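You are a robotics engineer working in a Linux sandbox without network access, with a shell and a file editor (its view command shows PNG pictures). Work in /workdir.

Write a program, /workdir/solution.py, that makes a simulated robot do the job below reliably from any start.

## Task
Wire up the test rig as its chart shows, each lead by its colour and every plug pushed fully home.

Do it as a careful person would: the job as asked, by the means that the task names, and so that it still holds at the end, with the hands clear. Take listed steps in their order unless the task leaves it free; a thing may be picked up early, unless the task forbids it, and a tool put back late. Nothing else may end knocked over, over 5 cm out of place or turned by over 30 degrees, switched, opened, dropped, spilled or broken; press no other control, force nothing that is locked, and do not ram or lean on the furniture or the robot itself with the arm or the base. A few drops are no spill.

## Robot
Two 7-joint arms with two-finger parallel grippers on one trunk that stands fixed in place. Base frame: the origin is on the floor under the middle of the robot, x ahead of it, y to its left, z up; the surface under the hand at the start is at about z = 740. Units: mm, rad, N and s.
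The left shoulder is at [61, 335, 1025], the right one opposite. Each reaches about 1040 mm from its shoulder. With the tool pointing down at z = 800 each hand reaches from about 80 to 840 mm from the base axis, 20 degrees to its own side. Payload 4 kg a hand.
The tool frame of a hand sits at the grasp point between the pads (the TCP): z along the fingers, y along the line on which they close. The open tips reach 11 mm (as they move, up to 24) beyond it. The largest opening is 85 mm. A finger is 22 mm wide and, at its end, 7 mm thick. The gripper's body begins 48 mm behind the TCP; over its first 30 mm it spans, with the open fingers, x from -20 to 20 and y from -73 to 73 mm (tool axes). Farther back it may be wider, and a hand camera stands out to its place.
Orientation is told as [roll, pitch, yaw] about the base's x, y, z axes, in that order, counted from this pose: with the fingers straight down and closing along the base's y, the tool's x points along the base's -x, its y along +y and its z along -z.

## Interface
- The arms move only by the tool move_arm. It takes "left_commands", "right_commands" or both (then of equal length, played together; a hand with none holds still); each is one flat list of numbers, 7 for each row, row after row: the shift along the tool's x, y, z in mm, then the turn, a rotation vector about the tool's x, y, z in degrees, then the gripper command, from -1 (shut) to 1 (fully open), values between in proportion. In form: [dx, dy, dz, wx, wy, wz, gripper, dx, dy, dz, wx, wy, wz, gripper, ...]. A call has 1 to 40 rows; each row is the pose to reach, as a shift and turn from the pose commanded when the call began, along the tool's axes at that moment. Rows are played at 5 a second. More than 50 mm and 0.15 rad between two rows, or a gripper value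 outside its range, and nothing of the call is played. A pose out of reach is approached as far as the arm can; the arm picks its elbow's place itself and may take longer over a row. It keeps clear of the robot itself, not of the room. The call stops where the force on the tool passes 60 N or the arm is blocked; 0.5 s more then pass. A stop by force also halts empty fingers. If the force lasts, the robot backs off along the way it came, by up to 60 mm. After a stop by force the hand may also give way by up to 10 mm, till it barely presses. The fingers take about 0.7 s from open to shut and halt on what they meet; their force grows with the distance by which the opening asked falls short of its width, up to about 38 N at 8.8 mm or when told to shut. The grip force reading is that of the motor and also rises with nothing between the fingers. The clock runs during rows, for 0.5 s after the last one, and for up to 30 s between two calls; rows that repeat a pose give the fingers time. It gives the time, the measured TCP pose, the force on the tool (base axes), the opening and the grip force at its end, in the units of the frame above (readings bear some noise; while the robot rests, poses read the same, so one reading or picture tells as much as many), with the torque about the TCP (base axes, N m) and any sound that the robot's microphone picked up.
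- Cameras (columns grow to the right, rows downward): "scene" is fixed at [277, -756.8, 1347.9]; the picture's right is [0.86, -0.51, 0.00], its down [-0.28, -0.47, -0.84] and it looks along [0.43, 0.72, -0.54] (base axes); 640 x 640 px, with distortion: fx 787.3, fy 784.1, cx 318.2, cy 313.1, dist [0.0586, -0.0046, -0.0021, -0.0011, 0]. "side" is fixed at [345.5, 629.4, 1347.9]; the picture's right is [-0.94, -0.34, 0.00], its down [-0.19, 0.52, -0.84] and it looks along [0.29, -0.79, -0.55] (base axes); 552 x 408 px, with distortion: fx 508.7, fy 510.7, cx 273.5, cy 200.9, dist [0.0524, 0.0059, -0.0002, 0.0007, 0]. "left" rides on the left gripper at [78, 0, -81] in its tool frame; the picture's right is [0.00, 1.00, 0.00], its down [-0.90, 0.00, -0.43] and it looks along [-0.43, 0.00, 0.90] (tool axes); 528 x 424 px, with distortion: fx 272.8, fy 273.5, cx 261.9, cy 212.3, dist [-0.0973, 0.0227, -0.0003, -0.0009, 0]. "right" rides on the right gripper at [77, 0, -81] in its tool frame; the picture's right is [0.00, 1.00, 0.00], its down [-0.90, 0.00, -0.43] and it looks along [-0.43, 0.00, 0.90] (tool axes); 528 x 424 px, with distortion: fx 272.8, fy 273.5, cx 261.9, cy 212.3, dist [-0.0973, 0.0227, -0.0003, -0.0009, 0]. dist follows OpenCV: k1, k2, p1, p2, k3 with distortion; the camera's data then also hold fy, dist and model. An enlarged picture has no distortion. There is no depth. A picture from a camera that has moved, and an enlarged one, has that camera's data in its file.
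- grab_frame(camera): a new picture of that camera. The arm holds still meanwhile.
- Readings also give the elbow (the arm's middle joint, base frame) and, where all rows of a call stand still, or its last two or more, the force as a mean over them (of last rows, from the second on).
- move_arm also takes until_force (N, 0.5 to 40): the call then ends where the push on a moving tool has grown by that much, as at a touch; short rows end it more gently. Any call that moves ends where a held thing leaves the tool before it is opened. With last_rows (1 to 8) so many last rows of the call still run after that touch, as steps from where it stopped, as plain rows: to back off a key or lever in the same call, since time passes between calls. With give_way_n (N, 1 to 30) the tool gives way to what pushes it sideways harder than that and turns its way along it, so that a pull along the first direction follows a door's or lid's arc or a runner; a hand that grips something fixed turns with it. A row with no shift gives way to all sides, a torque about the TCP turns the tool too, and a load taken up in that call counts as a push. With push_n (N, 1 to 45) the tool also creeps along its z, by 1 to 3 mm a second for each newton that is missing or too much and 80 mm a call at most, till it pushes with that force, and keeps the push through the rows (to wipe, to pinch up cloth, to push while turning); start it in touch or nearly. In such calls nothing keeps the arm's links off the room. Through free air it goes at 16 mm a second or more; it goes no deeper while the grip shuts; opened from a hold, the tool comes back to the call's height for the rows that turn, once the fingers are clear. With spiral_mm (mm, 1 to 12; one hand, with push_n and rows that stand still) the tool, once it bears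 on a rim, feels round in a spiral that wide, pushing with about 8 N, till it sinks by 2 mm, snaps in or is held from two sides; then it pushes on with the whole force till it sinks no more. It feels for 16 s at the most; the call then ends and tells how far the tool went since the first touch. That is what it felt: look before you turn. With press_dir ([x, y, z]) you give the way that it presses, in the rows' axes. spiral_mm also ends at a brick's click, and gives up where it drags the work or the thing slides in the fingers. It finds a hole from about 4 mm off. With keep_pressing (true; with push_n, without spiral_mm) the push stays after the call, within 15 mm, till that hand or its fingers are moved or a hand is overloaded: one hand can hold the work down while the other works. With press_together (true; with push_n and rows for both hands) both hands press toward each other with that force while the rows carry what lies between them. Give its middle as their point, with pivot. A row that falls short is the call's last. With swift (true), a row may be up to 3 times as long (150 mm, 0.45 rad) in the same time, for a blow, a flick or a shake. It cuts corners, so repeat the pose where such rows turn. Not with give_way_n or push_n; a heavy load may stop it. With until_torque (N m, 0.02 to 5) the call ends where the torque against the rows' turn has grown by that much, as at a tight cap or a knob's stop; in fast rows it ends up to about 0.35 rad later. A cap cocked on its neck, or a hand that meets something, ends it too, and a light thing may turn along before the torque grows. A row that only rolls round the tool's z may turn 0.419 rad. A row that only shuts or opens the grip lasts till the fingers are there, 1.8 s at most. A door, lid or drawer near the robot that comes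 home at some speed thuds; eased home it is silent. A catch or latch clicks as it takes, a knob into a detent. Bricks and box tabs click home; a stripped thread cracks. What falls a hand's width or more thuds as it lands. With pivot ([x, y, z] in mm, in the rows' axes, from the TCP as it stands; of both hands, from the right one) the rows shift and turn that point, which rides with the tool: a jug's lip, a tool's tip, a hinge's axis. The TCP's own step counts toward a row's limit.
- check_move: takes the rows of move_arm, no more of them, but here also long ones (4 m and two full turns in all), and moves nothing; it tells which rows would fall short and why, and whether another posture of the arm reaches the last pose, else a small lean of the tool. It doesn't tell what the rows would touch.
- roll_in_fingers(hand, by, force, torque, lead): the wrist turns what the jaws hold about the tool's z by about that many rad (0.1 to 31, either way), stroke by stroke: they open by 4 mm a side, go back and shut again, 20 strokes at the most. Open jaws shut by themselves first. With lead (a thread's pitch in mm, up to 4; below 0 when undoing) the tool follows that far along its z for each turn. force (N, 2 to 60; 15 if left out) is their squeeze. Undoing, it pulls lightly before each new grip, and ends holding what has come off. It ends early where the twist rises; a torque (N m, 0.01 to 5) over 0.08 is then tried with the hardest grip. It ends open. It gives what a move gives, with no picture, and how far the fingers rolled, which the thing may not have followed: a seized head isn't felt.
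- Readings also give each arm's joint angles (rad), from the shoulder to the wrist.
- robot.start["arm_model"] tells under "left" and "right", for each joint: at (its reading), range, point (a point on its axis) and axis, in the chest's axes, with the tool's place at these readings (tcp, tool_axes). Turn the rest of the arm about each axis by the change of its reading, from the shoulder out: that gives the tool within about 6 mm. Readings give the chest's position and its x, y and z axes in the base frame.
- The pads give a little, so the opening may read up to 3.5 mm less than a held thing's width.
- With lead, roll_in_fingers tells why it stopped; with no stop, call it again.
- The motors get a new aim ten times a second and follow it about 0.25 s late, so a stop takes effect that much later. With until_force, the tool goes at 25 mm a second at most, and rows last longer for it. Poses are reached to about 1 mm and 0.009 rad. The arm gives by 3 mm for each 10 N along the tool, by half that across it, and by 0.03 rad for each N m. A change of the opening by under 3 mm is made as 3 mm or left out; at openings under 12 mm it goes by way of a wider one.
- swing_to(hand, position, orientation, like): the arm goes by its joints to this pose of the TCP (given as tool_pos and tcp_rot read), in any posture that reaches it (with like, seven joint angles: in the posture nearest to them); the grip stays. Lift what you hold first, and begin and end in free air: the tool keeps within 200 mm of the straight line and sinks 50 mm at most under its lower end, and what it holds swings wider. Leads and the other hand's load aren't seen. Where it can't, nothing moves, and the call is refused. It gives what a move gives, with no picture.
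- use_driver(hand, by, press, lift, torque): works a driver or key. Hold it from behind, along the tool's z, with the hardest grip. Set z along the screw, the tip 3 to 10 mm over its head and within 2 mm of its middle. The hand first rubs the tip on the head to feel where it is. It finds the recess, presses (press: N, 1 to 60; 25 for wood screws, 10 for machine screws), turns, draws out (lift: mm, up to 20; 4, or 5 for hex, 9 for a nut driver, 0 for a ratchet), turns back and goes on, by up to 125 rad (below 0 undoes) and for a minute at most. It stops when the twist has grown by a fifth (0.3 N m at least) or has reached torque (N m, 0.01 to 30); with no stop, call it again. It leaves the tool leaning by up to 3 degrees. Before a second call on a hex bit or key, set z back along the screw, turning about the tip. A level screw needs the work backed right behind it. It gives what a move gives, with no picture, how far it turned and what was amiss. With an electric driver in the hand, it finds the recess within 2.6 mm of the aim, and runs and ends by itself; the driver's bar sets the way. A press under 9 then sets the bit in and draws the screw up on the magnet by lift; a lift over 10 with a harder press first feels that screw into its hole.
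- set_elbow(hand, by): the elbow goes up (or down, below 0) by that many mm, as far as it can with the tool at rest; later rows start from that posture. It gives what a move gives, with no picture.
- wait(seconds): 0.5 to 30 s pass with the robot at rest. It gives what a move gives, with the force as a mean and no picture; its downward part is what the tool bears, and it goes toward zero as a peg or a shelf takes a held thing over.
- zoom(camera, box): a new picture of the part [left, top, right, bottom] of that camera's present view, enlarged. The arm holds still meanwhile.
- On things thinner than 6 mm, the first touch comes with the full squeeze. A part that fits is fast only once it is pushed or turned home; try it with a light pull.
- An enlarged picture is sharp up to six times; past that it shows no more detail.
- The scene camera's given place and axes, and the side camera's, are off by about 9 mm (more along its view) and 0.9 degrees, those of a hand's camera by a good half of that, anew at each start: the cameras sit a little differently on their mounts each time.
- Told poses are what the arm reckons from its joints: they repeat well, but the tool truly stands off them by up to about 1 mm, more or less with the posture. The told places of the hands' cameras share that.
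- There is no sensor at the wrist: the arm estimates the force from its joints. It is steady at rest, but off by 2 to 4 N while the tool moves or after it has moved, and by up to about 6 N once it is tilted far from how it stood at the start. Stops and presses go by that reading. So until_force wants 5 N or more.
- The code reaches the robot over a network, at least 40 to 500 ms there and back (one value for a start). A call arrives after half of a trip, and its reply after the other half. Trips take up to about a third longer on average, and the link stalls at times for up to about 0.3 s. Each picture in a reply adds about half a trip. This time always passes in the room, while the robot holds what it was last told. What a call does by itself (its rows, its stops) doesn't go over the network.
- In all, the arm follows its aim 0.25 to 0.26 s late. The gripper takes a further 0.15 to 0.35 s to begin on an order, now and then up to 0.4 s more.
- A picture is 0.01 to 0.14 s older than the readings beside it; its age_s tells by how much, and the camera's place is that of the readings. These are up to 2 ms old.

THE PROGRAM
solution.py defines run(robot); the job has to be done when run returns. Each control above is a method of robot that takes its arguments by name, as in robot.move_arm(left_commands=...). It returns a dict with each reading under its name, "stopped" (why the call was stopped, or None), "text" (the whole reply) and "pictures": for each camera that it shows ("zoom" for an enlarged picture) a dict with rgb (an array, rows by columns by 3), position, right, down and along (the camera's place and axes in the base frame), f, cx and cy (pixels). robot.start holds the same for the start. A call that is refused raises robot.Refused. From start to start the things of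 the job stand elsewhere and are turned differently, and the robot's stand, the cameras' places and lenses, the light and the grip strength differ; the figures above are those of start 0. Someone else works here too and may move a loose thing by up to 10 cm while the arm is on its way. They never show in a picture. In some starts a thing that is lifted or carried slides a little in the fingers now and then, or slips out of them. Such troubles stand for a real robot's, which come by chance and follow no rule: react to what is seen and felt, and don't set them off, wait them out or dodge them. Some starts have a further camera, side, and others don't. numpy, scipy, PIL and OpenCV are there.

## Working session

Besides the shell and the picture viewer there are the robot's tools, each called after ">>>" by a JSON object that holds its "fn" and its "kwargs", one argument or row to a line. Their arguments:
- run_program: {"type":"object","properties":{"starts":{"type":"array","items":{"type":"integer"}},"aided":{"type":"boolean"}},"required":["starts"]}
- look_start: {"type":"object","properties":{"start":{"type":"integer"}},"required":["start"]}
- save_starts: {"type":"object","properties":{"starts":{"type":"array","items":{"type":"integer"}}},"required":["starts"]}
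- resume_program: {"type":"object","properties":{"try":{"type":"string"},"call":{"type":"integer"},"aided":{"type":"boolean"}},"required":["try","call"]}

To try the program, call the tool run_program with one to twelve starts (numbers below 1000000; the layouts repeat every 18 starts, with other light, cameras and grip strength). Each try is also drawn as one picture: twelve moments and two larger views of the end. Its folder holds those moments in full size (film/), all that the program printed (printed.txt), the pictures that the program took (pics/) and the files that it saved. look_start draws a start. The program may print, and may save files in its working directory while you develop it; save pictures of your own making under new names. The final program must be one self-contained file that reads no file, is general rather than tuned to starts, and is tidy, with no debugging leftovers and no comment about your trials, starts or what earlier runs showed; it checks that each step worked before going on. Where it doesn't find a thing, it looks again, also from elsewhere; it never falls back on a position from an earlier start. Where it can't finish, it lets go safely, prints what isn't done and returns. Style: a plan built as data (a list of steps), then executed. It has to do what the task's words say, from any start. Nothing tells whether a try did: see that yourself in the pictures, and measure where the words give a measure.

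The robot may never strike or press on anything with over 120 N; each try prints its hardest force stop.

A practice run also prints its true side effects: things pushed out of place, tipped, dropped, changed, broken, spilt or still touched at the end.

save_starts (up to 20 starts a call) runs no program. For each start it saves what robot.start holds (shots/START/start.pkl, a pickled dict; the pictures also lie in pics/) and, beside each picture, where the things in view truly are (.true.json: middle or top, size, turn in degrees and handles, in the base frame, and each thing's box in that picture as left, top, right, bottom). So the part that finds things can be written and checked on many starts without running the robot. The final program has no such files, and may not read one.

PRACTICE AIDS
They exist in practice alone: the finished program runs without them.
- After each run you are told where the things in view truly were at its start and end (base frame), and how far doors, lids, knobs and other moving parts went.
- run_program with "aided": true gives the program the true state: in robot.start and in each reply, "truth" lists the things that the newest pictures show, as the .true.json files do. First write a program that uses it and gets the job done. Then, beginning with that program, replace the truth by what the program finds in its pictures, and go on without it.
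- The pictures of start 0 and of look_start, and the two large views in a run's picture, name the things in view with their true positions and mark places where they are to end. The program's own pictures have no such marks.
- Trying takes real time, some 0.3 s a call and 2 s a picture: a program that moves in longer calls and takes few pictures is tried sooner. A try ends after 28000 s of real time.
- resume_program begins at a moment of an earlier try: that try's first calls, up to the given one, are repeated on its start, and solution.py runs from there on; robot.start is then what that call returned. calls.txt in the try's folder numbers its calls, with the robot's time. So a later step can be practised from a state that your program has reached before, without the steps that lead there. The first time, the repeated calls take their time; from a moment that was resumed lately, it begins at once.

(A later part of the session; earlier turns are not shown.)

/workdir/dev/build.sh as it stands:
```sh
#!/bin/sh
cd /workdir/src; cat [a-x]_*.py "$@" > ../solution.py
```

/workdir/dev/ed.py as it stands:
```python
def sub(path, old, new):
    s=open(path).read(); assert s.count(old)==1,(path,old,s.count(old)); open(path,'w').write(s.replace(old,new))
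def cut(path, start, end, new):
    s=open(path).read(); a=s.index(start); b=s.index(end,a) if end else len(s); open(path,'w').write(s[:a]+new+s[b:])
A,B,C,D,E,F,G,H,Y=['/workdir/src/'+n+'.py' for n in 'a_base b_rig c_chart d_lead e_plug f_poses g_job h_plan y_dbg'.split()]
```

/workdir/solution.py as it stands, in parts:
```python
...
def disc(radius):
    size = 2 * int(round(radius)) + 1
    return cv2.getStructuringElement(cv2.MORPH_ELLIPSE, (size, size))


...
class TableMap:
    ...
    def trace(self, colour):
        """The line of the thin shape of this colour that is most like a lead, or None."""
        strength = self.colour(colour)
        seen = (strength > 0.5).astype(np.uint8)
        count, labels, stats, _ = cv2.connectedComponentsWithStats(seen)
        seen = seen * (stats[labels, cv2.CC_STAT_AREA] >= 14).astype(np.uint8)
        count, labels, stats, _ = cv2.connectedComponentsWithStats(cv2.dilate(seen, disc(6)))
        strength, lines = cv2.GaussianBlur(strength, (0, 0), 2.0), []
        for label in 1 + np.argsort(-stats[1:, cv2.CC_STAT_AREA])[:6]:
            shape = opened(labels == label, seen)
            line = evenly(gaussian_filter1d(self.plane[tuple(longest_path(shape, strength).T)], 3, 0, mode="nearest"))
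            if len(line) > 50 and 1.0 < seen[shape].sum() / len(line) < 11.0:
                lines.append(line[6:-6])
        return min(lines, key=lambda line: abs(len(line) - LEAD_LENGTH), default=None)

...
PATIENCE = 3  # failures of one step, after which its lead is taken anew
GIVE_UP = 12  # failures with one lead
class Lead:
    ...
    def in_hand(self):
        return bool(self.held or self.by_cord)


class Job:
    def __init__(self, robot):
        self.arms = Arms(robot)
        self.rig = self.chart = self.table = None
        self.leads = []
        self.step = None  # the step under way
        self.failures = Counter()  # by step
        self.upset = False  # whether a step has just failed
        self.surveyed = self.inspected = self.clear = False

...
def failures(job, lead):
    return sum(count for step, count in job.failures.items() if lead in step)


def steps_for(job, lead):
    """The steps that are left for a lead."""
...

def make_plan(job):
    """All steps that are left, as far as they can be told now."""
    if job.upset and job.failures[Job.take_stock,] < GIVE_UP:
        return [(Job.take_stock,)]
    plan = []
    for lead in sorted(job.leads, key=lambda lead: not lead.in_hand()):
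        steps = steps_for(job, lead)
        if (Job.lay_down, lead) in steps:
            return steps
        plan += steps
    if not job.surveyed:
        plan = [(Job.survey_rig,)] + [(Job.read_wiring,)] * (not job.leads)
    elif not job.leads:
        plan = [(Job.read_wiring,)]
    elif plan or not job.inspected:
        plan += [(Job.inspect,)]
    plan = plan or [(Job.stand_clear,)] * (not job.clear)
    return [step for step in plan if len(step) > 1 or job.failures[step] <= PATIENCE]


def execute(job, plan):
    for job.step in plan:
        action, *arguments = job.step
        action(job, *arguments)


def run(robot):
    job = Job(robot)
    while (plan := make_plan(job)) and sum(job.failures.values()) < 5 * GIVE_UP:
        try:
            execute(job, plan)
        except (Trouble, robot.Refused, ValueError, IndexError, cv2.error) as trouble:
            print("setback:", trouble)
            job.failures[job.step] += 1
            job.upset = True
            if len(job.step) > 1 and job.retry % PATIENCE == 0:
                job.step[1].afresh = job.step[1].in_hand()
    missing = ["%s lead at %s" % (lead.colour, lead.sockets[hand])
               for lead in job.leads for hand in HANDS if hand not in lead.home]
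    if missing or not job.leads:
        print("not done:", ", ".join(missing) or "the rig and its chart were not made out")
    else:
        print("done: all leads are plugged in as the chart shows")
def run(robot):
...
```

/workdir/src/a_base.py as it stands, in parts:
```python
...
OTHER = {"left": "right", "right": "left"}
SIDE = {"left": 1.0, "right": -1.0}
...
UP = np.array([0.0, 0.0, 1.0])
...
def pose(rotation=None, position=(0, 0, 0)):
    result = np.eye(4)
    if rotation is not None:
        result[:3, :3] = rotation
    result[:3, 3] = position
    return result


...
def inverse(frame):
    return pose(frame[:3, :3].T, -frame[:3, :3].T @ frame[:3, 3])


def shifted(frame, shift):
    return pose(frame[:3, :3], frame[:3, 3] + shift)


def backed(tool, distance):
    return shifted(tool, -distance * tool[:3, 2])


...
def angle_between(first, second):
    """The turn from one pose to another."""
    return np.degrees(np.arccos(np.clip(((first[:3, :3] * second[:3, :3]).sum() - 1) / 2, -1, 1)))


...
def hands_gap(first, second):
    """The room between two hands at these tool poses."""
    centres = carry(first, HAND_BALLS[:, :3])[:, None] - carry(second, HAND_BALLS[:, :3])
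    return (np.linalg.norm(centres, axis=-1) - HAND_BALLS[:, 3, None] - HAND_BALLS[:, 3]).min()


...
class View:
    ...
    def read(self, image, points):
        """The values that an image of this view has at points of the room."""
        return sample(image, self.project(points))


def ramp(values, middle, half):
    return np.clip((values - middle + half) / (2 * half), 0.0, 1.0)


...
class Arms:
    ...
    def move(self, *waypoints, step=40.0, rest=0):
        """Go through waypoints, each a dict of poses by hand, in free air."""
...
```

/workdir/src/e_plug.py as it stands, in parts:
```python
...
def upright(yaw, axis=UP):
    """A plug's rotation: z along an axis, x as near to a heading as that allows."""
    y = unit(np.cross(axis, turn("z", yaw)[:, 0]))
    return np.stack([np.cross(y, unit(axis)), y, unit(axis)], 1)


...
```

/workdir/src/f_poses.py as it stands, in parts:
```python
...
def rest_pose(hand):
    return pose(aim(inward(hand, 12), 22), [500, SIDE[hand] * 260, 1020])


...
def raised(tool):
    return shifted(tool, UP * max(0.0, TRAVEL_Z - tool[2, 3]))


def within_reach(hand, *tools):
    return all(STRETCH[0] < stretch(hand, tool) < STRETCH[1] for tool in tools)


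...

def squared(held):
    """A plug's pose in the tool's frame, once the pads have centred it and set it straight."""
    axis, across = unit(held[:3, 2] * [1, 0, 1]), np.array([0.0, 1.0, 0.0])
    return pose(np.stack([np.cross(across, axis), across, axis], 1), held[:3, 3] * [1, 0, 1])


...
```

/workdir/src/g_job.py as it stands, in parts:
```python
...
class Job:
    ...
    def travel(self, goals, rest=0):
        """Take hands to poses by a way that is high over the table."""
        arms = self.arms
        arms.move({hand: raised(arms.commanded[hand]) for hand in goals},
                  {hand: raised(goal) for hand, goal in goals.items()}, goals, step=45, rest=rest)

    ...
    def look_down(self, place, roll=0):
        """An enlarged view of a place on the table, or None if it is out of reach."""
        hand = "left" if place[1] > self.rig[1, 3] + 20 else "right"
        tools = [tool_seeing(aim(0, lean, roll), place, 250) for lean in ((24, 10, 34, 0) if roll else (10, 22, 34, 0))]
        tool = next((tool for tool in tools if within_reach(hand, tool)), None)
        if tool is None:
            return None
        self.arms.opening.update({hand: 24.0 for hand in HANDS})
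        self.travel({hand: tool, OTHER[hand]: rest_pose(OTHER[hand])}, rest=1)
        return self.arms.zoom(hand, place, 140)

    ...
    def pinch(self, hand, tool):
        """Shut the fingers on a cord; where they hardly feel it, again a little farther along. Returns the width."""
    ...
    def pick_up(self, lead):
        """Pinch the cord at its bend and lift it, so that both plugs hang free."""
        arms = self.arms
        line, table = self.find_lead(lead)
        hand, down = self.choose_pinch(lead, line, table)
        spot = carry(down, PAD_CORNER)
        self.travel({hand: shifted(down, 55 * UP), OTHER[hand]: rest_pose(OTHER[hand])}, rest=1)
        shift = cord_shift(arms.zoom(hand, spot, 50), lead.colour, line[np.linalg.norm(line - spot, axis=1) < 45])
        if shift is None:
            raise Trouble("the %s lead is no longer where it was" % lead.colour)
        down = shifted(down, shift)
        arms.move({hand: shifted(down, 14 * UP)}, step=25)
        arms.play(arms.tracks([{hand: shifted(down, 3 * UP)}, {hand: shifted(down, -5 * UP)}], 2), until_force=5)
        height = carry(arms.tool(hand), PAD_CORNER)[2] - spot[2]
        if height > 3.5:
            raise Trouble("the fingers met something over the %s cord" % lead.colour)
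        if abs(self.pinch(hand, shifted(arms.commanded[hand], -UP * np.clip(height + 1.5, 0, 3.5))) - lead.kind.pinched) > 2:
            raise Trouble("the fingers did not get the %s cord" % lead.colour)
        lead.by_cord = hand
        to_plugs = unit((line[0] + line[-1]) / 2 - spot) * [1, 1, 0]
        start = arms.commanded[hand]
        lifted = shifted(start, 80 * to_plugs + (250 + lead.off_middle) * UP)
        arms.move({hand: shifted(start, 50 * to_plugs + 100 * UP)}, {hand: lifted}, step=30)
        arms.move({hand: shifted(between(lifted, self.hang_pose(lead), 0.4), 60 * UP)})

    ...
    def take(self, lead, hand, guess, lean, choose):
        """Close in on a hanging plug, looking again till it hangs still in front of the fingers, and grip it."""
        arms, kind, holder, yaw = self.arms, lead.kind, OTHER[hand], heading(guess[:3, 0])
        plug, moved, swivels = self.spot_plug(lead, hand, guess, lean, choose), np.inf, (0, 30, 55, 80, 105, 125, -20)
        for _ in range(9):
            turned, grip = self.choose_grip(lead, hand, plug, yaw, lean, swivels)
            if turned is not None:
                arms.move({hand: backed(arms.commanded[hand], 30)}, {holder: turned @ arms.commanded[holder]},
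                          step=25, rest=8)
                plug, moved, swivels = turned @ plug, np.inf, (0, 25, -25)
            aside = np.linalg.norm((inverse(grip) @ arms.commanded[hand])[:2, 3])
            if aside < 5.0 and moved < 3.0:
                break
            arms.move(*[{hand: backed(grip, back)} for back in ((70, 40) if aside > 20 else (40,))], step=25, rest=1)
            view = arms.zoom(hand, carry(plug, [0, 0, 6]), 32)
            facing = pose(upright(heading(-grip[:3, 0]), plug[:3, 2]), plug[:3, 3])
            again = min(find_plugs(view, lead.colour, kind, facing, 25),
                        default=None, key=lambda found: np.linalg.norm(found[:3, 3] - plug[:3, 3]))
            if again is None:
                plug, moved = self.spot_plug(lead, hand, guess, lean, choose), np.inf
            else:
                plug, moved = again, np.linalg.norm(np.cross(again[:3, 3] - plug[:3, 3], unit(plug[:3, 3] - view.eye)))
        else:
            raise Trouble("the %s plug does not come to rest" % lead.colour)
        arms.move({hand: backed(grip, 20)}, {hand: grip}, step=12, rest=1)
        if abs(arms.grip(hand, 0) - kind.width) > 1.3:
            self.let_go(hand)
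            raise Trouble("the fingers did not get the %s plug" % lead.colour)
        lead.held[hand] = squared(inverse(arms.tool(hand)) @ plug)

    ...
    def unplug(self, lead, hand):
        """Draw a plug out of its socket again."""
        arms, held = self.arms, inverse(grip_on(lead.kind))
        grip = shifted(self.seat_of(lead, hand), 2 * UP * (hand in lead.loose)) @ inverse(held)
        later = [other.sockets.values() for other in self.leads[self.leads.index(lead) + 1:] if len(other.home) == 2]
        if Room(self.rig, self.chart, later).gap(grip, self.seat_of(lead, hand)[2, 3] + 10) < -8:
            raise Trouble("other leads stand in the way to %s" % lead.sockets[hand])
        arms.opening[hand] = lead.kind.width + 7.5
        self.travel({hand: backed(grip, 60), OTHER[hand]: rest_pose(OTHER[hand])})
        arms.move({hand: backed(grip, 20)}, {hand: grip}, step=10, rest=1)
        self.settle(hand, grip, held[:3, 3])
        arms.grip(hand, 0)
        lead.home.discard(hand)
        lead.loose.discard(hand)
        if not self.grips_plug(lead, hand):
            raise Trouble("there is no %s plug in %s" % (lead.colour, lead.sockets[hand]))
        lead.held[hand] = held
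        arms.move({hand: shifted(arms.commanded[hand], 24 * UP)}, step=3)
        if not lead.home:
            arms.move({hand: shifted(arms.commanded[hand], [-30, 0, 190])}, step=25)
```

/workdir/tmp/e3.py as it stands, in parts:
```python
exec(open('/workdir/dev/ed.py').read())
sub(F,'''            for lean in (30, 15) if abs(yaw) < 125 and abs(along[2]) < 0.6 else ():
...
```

View /workdir/runs/024_start9/z.png

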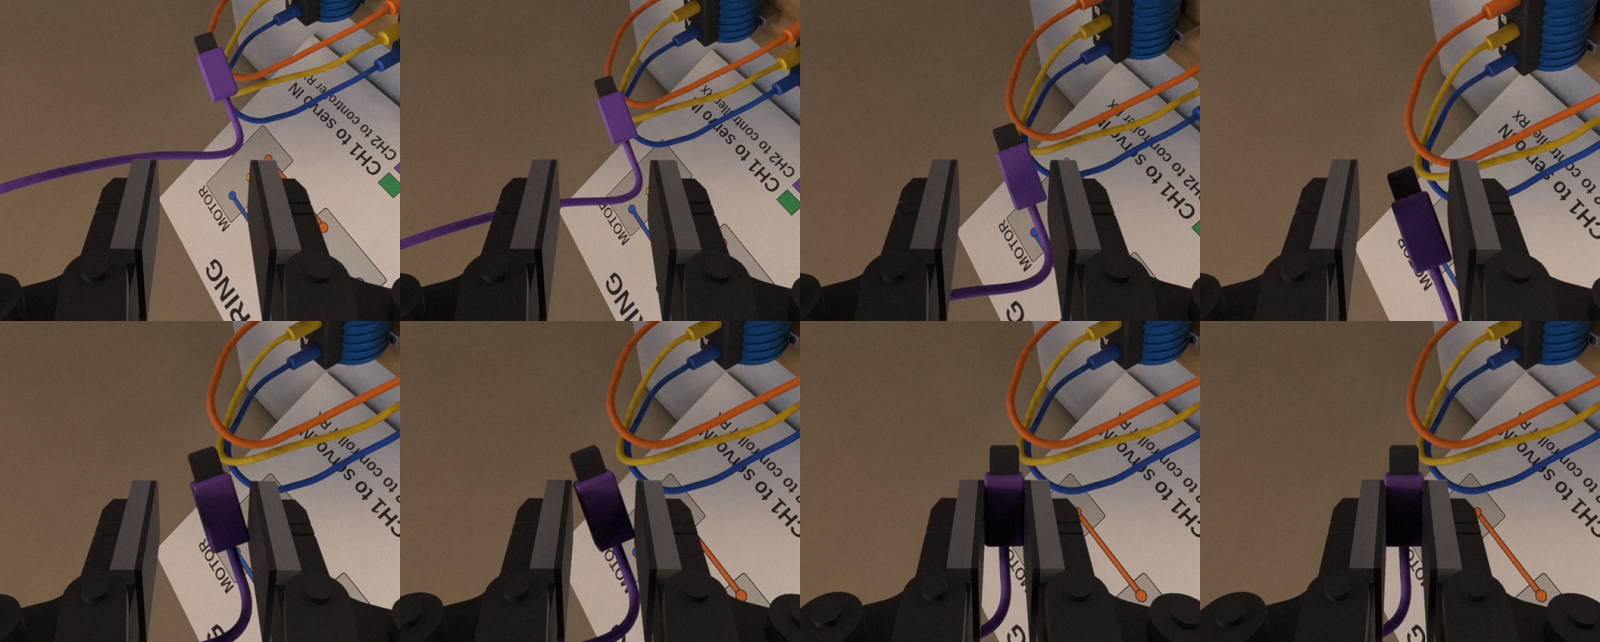

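```bash
cd /workdir; cat > tmp/e4.py <<'E'
exec(open('/workdir/dev/ed.py').read())
sub(G,'''            aside = np.linalg.norm((inverse(grip) @ arms.commanded[hand])[:2, 3])
''','''            front = in_front(grip, plug)
            aside = np.linalg.norm((inverse(front) @ arms.commanded[hand])[:2, 3])
''')
sub(G,"arms.move(*[{hand: backed(grip, back)} for back in","arms.move(*[{hand: backed(front, back)} for back in")
sub(G,"arms.move({hand: backed(grip, 20)}, {hand: grip}, step=12, rest=1)","arms.move({hand: backed(front, 20)}, {hand: front}, {hand: grip}, step=12, rest=1)")
sub(F,'''def squared(held):''','''def in_front(grip, plug):
    """Where the fingers come in. A plug that sticks out sideways has a hook in its cord, which they must pass."""
    return grip @ pose(None, [18 * ramp(angle_between(pose(), pose(upright(0, plug[:3, 2]))), 42, 10), 0, 0])


def squared(held):''')
sub(F,"angle_between(pose(), pose(upright(0, plug[:3, 2])))","np.degrees(np.arccos(np.clip(plug[2, 2], -1, 1)))")
sub(F,'''def within_reach(hand, *tools):''','''def alone_at(hand, tool):
    """Poses for both hands: one at work, the other at rest and out of its way."""
    other = OTHER[hand]
    for out in (0, 80, 160):
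        rest = shifted(rest_pose(other), [0, SIDE[other] * out, 0])
        if min(hands_gap(rest, tool), hands_gap(rest, raised(tool))) > 45:
            break
    return {hand: tool, other: rest}


def within_reach(hand, *tools):''')
sub(G,"self.travel({hand: tool, OTHER[hand]: rest_pose(OTHER[hand])}, rest=1)","self.travel(alone_at(hand, tool), rest=1)")
sub(G,"self.travel({hand: shifted(down, 55 * UP), OTHER[hand]: rest_pose(OTHER[hand])}, rest=1)","self.travel(alone_at(hand, shifted(down, 55 * UP)), rest=1)")
sub(G,"self.travel({hand: backed(grip, 60), OTHER[hand]: rest_pose(OTHER[hand])})","self.travel(alone_at(hand, backed(grip, 60)))")
sub(G,'''        if abs(self.pinch(hand, shifted(arms.commanded[hand], -UP * np.clip(height + 1.5, 0, 3.5))) - lead.kind.pinched) > 2:
''','''        width = self.pinch(hand, shifted(arms.commanded[hand], -UP * np.clip(height + 1.5, 0, 3.5)))
        if abs(width - lead.kind.pinched) > 2.0:
''')
E
python3 tmp/e4.py; cat src/b_rig.py src/c_chart.py
```

```text
# --------------------------------------------------------------------------
# Finding the rig
# --------------------------------------------------------------------------

RING_PITCH = 0.2  # mm for a pixel of a socket's plan view


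def find_board(views):
    """A rough pose of the rig from its wooden board, or None."""
    pitch = 2.0
    plane = grid(np.arange(300, 1000, pitch), np.arange(-480, 480, pitch), [TABLE_Z + RIG_HEIGHT + BOARD_Z])[:, :, 0]
    wood = np.max([view.read(view.likeness(WOOD), plane) for view in views], axis=0) > 0.5
    wood = cv2.morphologyEx(wood.astype(np.uint8), cv2.MORPH_OPEN, disc(2))
    count, labels = cv2.connectedComponents(cv2.morphologyEx(wood, cv2.MORPH_CLOSE, disc(5)))
    size = np.array([np.ptp(BOARD_X), np.ptp(BOARD_Y)])
    found = []
    for label in range(1, count):
        points = plane[labels == label][:, :2]
        if len(points) * pitch ** 2 < 0.2 * size.prod():
            continue
        middle, sides, angle = cv2.minAreaRect(points.astype(np.float32))
        if sides[0] > sides[1]:
            sides, angle = sides[::-1], angle + 90
        found.append((np.abs(sides - size).max(), middle, wrap(angle, 180)))
    if not found or min(found)[0] > 45:
        return None
    _, middle, yaw = min(found)
    board = pose(turn("z", yaw), [*middle, TABLE_Z + RIG_HEIGHT])
    return board @ pose(None, [-np.mean(BOARD_X), -np.mean(BOARD_Y), 0])


def fine_detail(plan):
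    return np.clip(plan - cv2.GaussianBlur(plan, (0, 0), 1.0 / RING_PITCH), -0.15, 0.15)


def ring_template(slot, inside):
    x, y = np.moveaxis(grid(*[np.arange(-40, 41) * RING_PITCH] * 2), -1, 0)
    outside = np.maximum(np.abs(x) - 2.3, np.abs(y) - 5.0) if slot else np.hypot(x, y) - 3.4
    rim = np.exp(-0.5 * (outside / 0.4) ** 2)
    template = fine_detail(0.5 * (rim + inside * (1 - rim) * (outside < 0)).astype(np.float32))
    return template[22:-22, 8:-8] if slot else template[16:-16, 16:-16]


def ring_match(view, rig, name, shifts):
    """How well a socket's light rim fits at each shift of a grid. Seen from low down, its inside gleams."""
    templates = [ring_template(name in SLOTS, inside) for inside in (0.0, 0.7)]
    spans = [(np.arange(n + len(shifts) - 1) - (n + len(shifts) - 2) / 2) * RING_PITCH for n in templates[0].shape]
    plane = carry(rig, grid(*spans, [0])[:, :, 0] + SOCKETS[name])
    patch = fine_detail(np.log(view.read(view.hsv()[..., 2], plane) + 0.03))
    return np.max([cv2.matchTemplate(patch, template, cv2.TM_CCOEFF_NORMED) for template in templates], axis=0)


def peak(scores):
    """The place of the greatest score, in fractions of a cell."""
    cell = np.array(np.unravel_index(scores.argmax(), scores.shape))
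    weights = np.maximum(scores - 0.9 * scores.max(), 0)
    cells = grid(*[np.arange(n) for n in scores.shape])
    weights = weights * (np.linalg.norm(cells - cell, axis=-1) < 6)
    return (cells * weights[..., None]).sum((0, 1)) / weights.sum() if weights.any() else cell


def find_rings(view, rig, reach, names=SOCKETS, least=0.68):
    """The pixels of the sockets' middles, by name; they are sought within reach across the line of sight."""
    names = [name for name in names if view.holds(view.project(carry(rig, SOCKETS[name])), 12)]
    if not names:
        return {}
    sight = unit(carry(inverse(rig), view.eye) - np.mean([SOCKETS[name] for name in names], axis=0))
    half = round(min(reach / sight[2], reach + 8) / RING_PITCH)
    shifts = grid(*[np.arange(-half, half + 1) * RING_PITCH] * 2, [0])[:, :, 0]
    allowed = np.linalg.norm(np.cross(shifts, sight), axis=-1) < reach
    matches = {name: np.maximum(ring_match(view, rig, name, shifts), 0) * allowed for name in names}
    together = sum(cv2.dilate(match ** 2, disc(2.0 / RING_PITCH)) for match in matches.values())
    common = shifts[np.unravel_index(cv2.blur(together, (9, 9)).argmax(), together.shape)]
    near = np.linalg.norm(shifts - common, axis=-1) < 4.0
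    return {name: view.project(carry(rig, SOCKETS[name] + np.r_[(peak(match * near) - half) * RING_PITCH, 0]))
            for name, match in matches.items() if (match * near).max() > least}


def adjust(views, sightings, rig, calibrate):
    """Fit the rig's pose, and if asked both cameras' seats, to the sockets seen.

    Returns the rig, the seats and each sighting's miss in mm.
    """
    def unpack(x):
        seats = {hand: pose(spin(x[6 * k + 3:6 * k + 6] / 100), x[6 * k:6 * k + 3]) for k, hand in enumerate(HANDS)}
        return rig @ pose(turn("z", x[15]), x[12:15]), seats if calibrate else {v.hand: v.camera.seat for v in views}

    def misses(x):
        moved, seats = unpack(x)
        parts = []
        for view, rings in zip(views, sightings):
            if rings:
                points = carry(moved, [SOCKETS[name] for name in rings])
                parts.append((view.project(points, seats[view.hand]) - list(rings.values())) / view.scale(points[0]))
        return np.vstack(parts)

    spread = np.array([5, 5, 5, 0.8, 0.8, 0.8] * 2 + [50, 50, 5, 20])
    x = np.zeros(16)
    for tolerance in (3.0, 0.3):
        x = least_squares(lambda x: np.r_[misses(x).ravel() / tolerance, x / spread], x, loss="soft_l1").x
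    return (*unpack(x), np.linalg.norm(misses(x), axis=1))


def fit_rig(views, rig, names, calibrate):
    """The rig's exact pose, from these sockets. If asked, sets the cameras' seats on the way."""
    for reach in (23.0, 6.0, 3.0):
        sightings = [find_rings(view, rig, reach, names) for view in views]
        good = Counter(view.hand for view, rings in zip(views, sightings) if len(rings) >= min(len(names), 3))
        if (min if calibrate else max)(good[hand] for hand in HANDS) < 2:
            raise Trouble("the cameras see too few sockets")
        rig, seats, misses = adjust(views, sightings, rig, calibrate)
        for view in views:
            view.camera.seat = seats[view.hand]
    if np.median(misses) > 1.1 or len(misses) < 0.3 * len(names) * len(views):
        raise Trouble("the sockets seen do not fit the rig")
    return rig


# --------------------------------------------------------------------------
# Reading the chart
# --------------------------------------------------------------------------

# Places on the chart's face: to the left from its middle, and up from its foot.
CHART_DOTS = {
    "motor A": (-131, 210), "motor B": (-131, 178), "motor C": (-131, 146),
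    "controller A": (-29, 210), "controller B": (-29, 178), "controller C": (-29, 146),
    "controller RX": (34, 153), "receiver CH2": (111, 139), "receiver CH1": (145, 139),
    "servo IN": (162, 224),
}
CHART_KEYS = [(180, 66), (181, 45), (181, 24), (-14, 66), (-14, 45)]
CHART_CORNERS = [(-210, 0), (210, 0), (210, 300), (-210, 300)]
CHART_SLOPE = np.radians(62)


def on_chart(places):
    """Places of the face in the chart's frame, which lies mid-way along its foot."""
    left, up = np.moveaxis(np.array(places, float), -1, 0)
    return np.stack([up * np.cos(CHART_SLOPE), left, up * np.sin(CHART_SLOPE)], -1)


def ink(view):
    """Small coloured marks, without the broad coloured areas."""
    colourful = np.minimum(view.hsv()[..., 1], 0.6) * ramp(view.hsv()[..., 2], 0.3, 0.1)
    size = view.focal[0] / 400
    return cv2.GaussianBlur(cv2.morphologyEx(colourful, cv2.MORPH_TOPHAT, disc(14 * size)), (0, 0), 2 * size)


def find_chart(views, rig):
    marks = on_chart(list(CHART_DOTS.values()) + CHART_KEYS)
    inks = [ink(view) for view in views]
    middle, yaw = carry(rig, [180, 20, -RIG_HEIGHT]), heading(rig[:3, 0])
    for reach, step, swing, notch in ((240, 5, 30, 2), (10, 1, 3, 0.5)):
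        feet = middle + grid(np.arange(-reach / 2, reach / 2 + 1, step), np.arange(-reach, reach + 1, step), [0])
        feet, trials = feet.reshape(-1, 3), []
        for angle in yaw + np.arange(-swing, swing + notch, notch):
            points = feet[:, None] + marks @ turn("z", angle).T
            scores = np.sqrt(sum(view.read(image, points) for view, image in zip(views, inks))).sum(1)
            trials.append((scores.max(), angle, scores.argmax()))
        _, yaw, best = max(trials)
        middle = feet[best]
    return pose(turn("z", yaw), middle)


def read_chart(views, chart):
    """The two sockets of each colour, by the colours of the chart's dots."""
    wiring = {colour: [] for colour in COLOURS}
    patch = grid(*[np.arange(-4, 5)] * 2).reshape(-1, 2)
    for name, place in CHART_DOTS.items():
        points = carry(chart, on_chart(patch + place))
        votes = {colour: sum(view.read(view.likeness((hue, 1.3 * spread, 0.25)), points).mean() for view in views)
                 for colour, (hue, spread, _) in COLOURS.items()}
        if max(votes.values()) < 0.25:
            raise Trouble("the chart's dot for %s can't be made out" % name)
        wiring[max(votes, key=votes.get)].append(name)
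    if any(len(ends) != 2 or (ends[0] in SLOTS) != (ends[1] in SLOTS) for ends in wiring.values()):
        raise Trouble("the chart's colours do not pair up")
    return wiring
```

```bash
cd /workdir; cat > tmp/e5.py <<'E'
exec(open('/workdir/dev/ed.py').read())
cut(H,'def make_plan(job):','def execute(','''def make_plan(job):
    """All steps that are left, as far as they can be told now."""
    def worth_trying(action):
        return [(action,)] if job.failures[action,] <= PATIENCE else []

    if job.upset and job.failures[Job.take_stock,] < GIVE_UP:
        return [(Job.take_stock,)]
    plan = []
    for lead in sorted(job.leads, key=lambda lead: not lead.in_hand()):
        steps = steps_for(job, lead)
        if (Job.lay_down, lead) in steps:
            return steps
        plan += steps
    if not job.surveyed:
        plan = worth_trying(Job.survey_rig)
    elif not job.leads:
        plan = worth_trying(Job.read_wiring)
    elif plan or not job.inspected:
        plan += worth_trying(Job.inspect)
    return plan or ([] if job.clear else worth_trying(Job.stand_clear))


''')
sub(H,"    while (plan := make_plan(job)) and sum(job.failures.values()) < 5 * GIVE_UP:","    while plan := make_plan(job):")
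sub(H,'''def run(robot):
''','''def run(robot):
    """Carry out the plan, and after each setback plan anew from what has been reached."""
''')
sub(D,"count, labels, stats, _ = cv2.connectedComponentsWithStats(seen)","_, labels, stats, _ = cv2.connectedComponentsWithStats(seen)")
sub(D,"count, labels, stats, _ = cv2.connectedComponentsWithStats(cv2.dilate(seen, disc(6)))","_, labels, stats, _ = cv2.connectedComponentsWithStats(cv2.dilate(seen, disc(6)))")
sub(G,"        self.rig = self.chart = self.table = None\n","        self.rig = self.chart = self.table = None\n        self.wide = []  # the views in which the board was found\n")
E
python3 tmp/e5.py; dev/build.sh; python3 - <<'E'
import ast,re
s=open('/workdir/solution.py').read(); t=ast.parse(s)
names=[n.name for n in ast.walk(t) if isinstance(n,(ast.FunctionDef,ast.ClassDef))]+[x.id for n in t.body if isinstance(n,ast.Assign) for tt in n.targets for x in ast.walk(tt) if isinstance(x,ast.Name)]
print('unused',[n for n in names if len(re.findall(r'\b%s\b'%n,s))<2])
print('long',[(i+1,len(l)) for i,l in enumerate(s.splitlines()) if len(l)>122], len(s.splitlines()))
for m in re.finditer(r'\n+(# -{20,}\n# \w)',s): print(repr(m.group(0)[:5]),end=' ')
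E
tail -5 solution.py
```

```text
unused []
long [] 1776
'\n\n# -' '\n\n\n# ' '\n\n\n# ' '\n\n\n# ' '\n\n\n# ' '\n\n\n# ' '\n\n\n# ' '\n\n\n# ' '\n\n\n# ' '\n\n\n# ' '\n\n\n# '                for lead in job.leads for hand in HANDS if hand not in lead.home]
    if missing or not job.leads:
        print("not done:", ", ".join(missing) or "the rig and its chart were not made out")
    else:
        print("done: all leads are plugged in as the chart shows")
```

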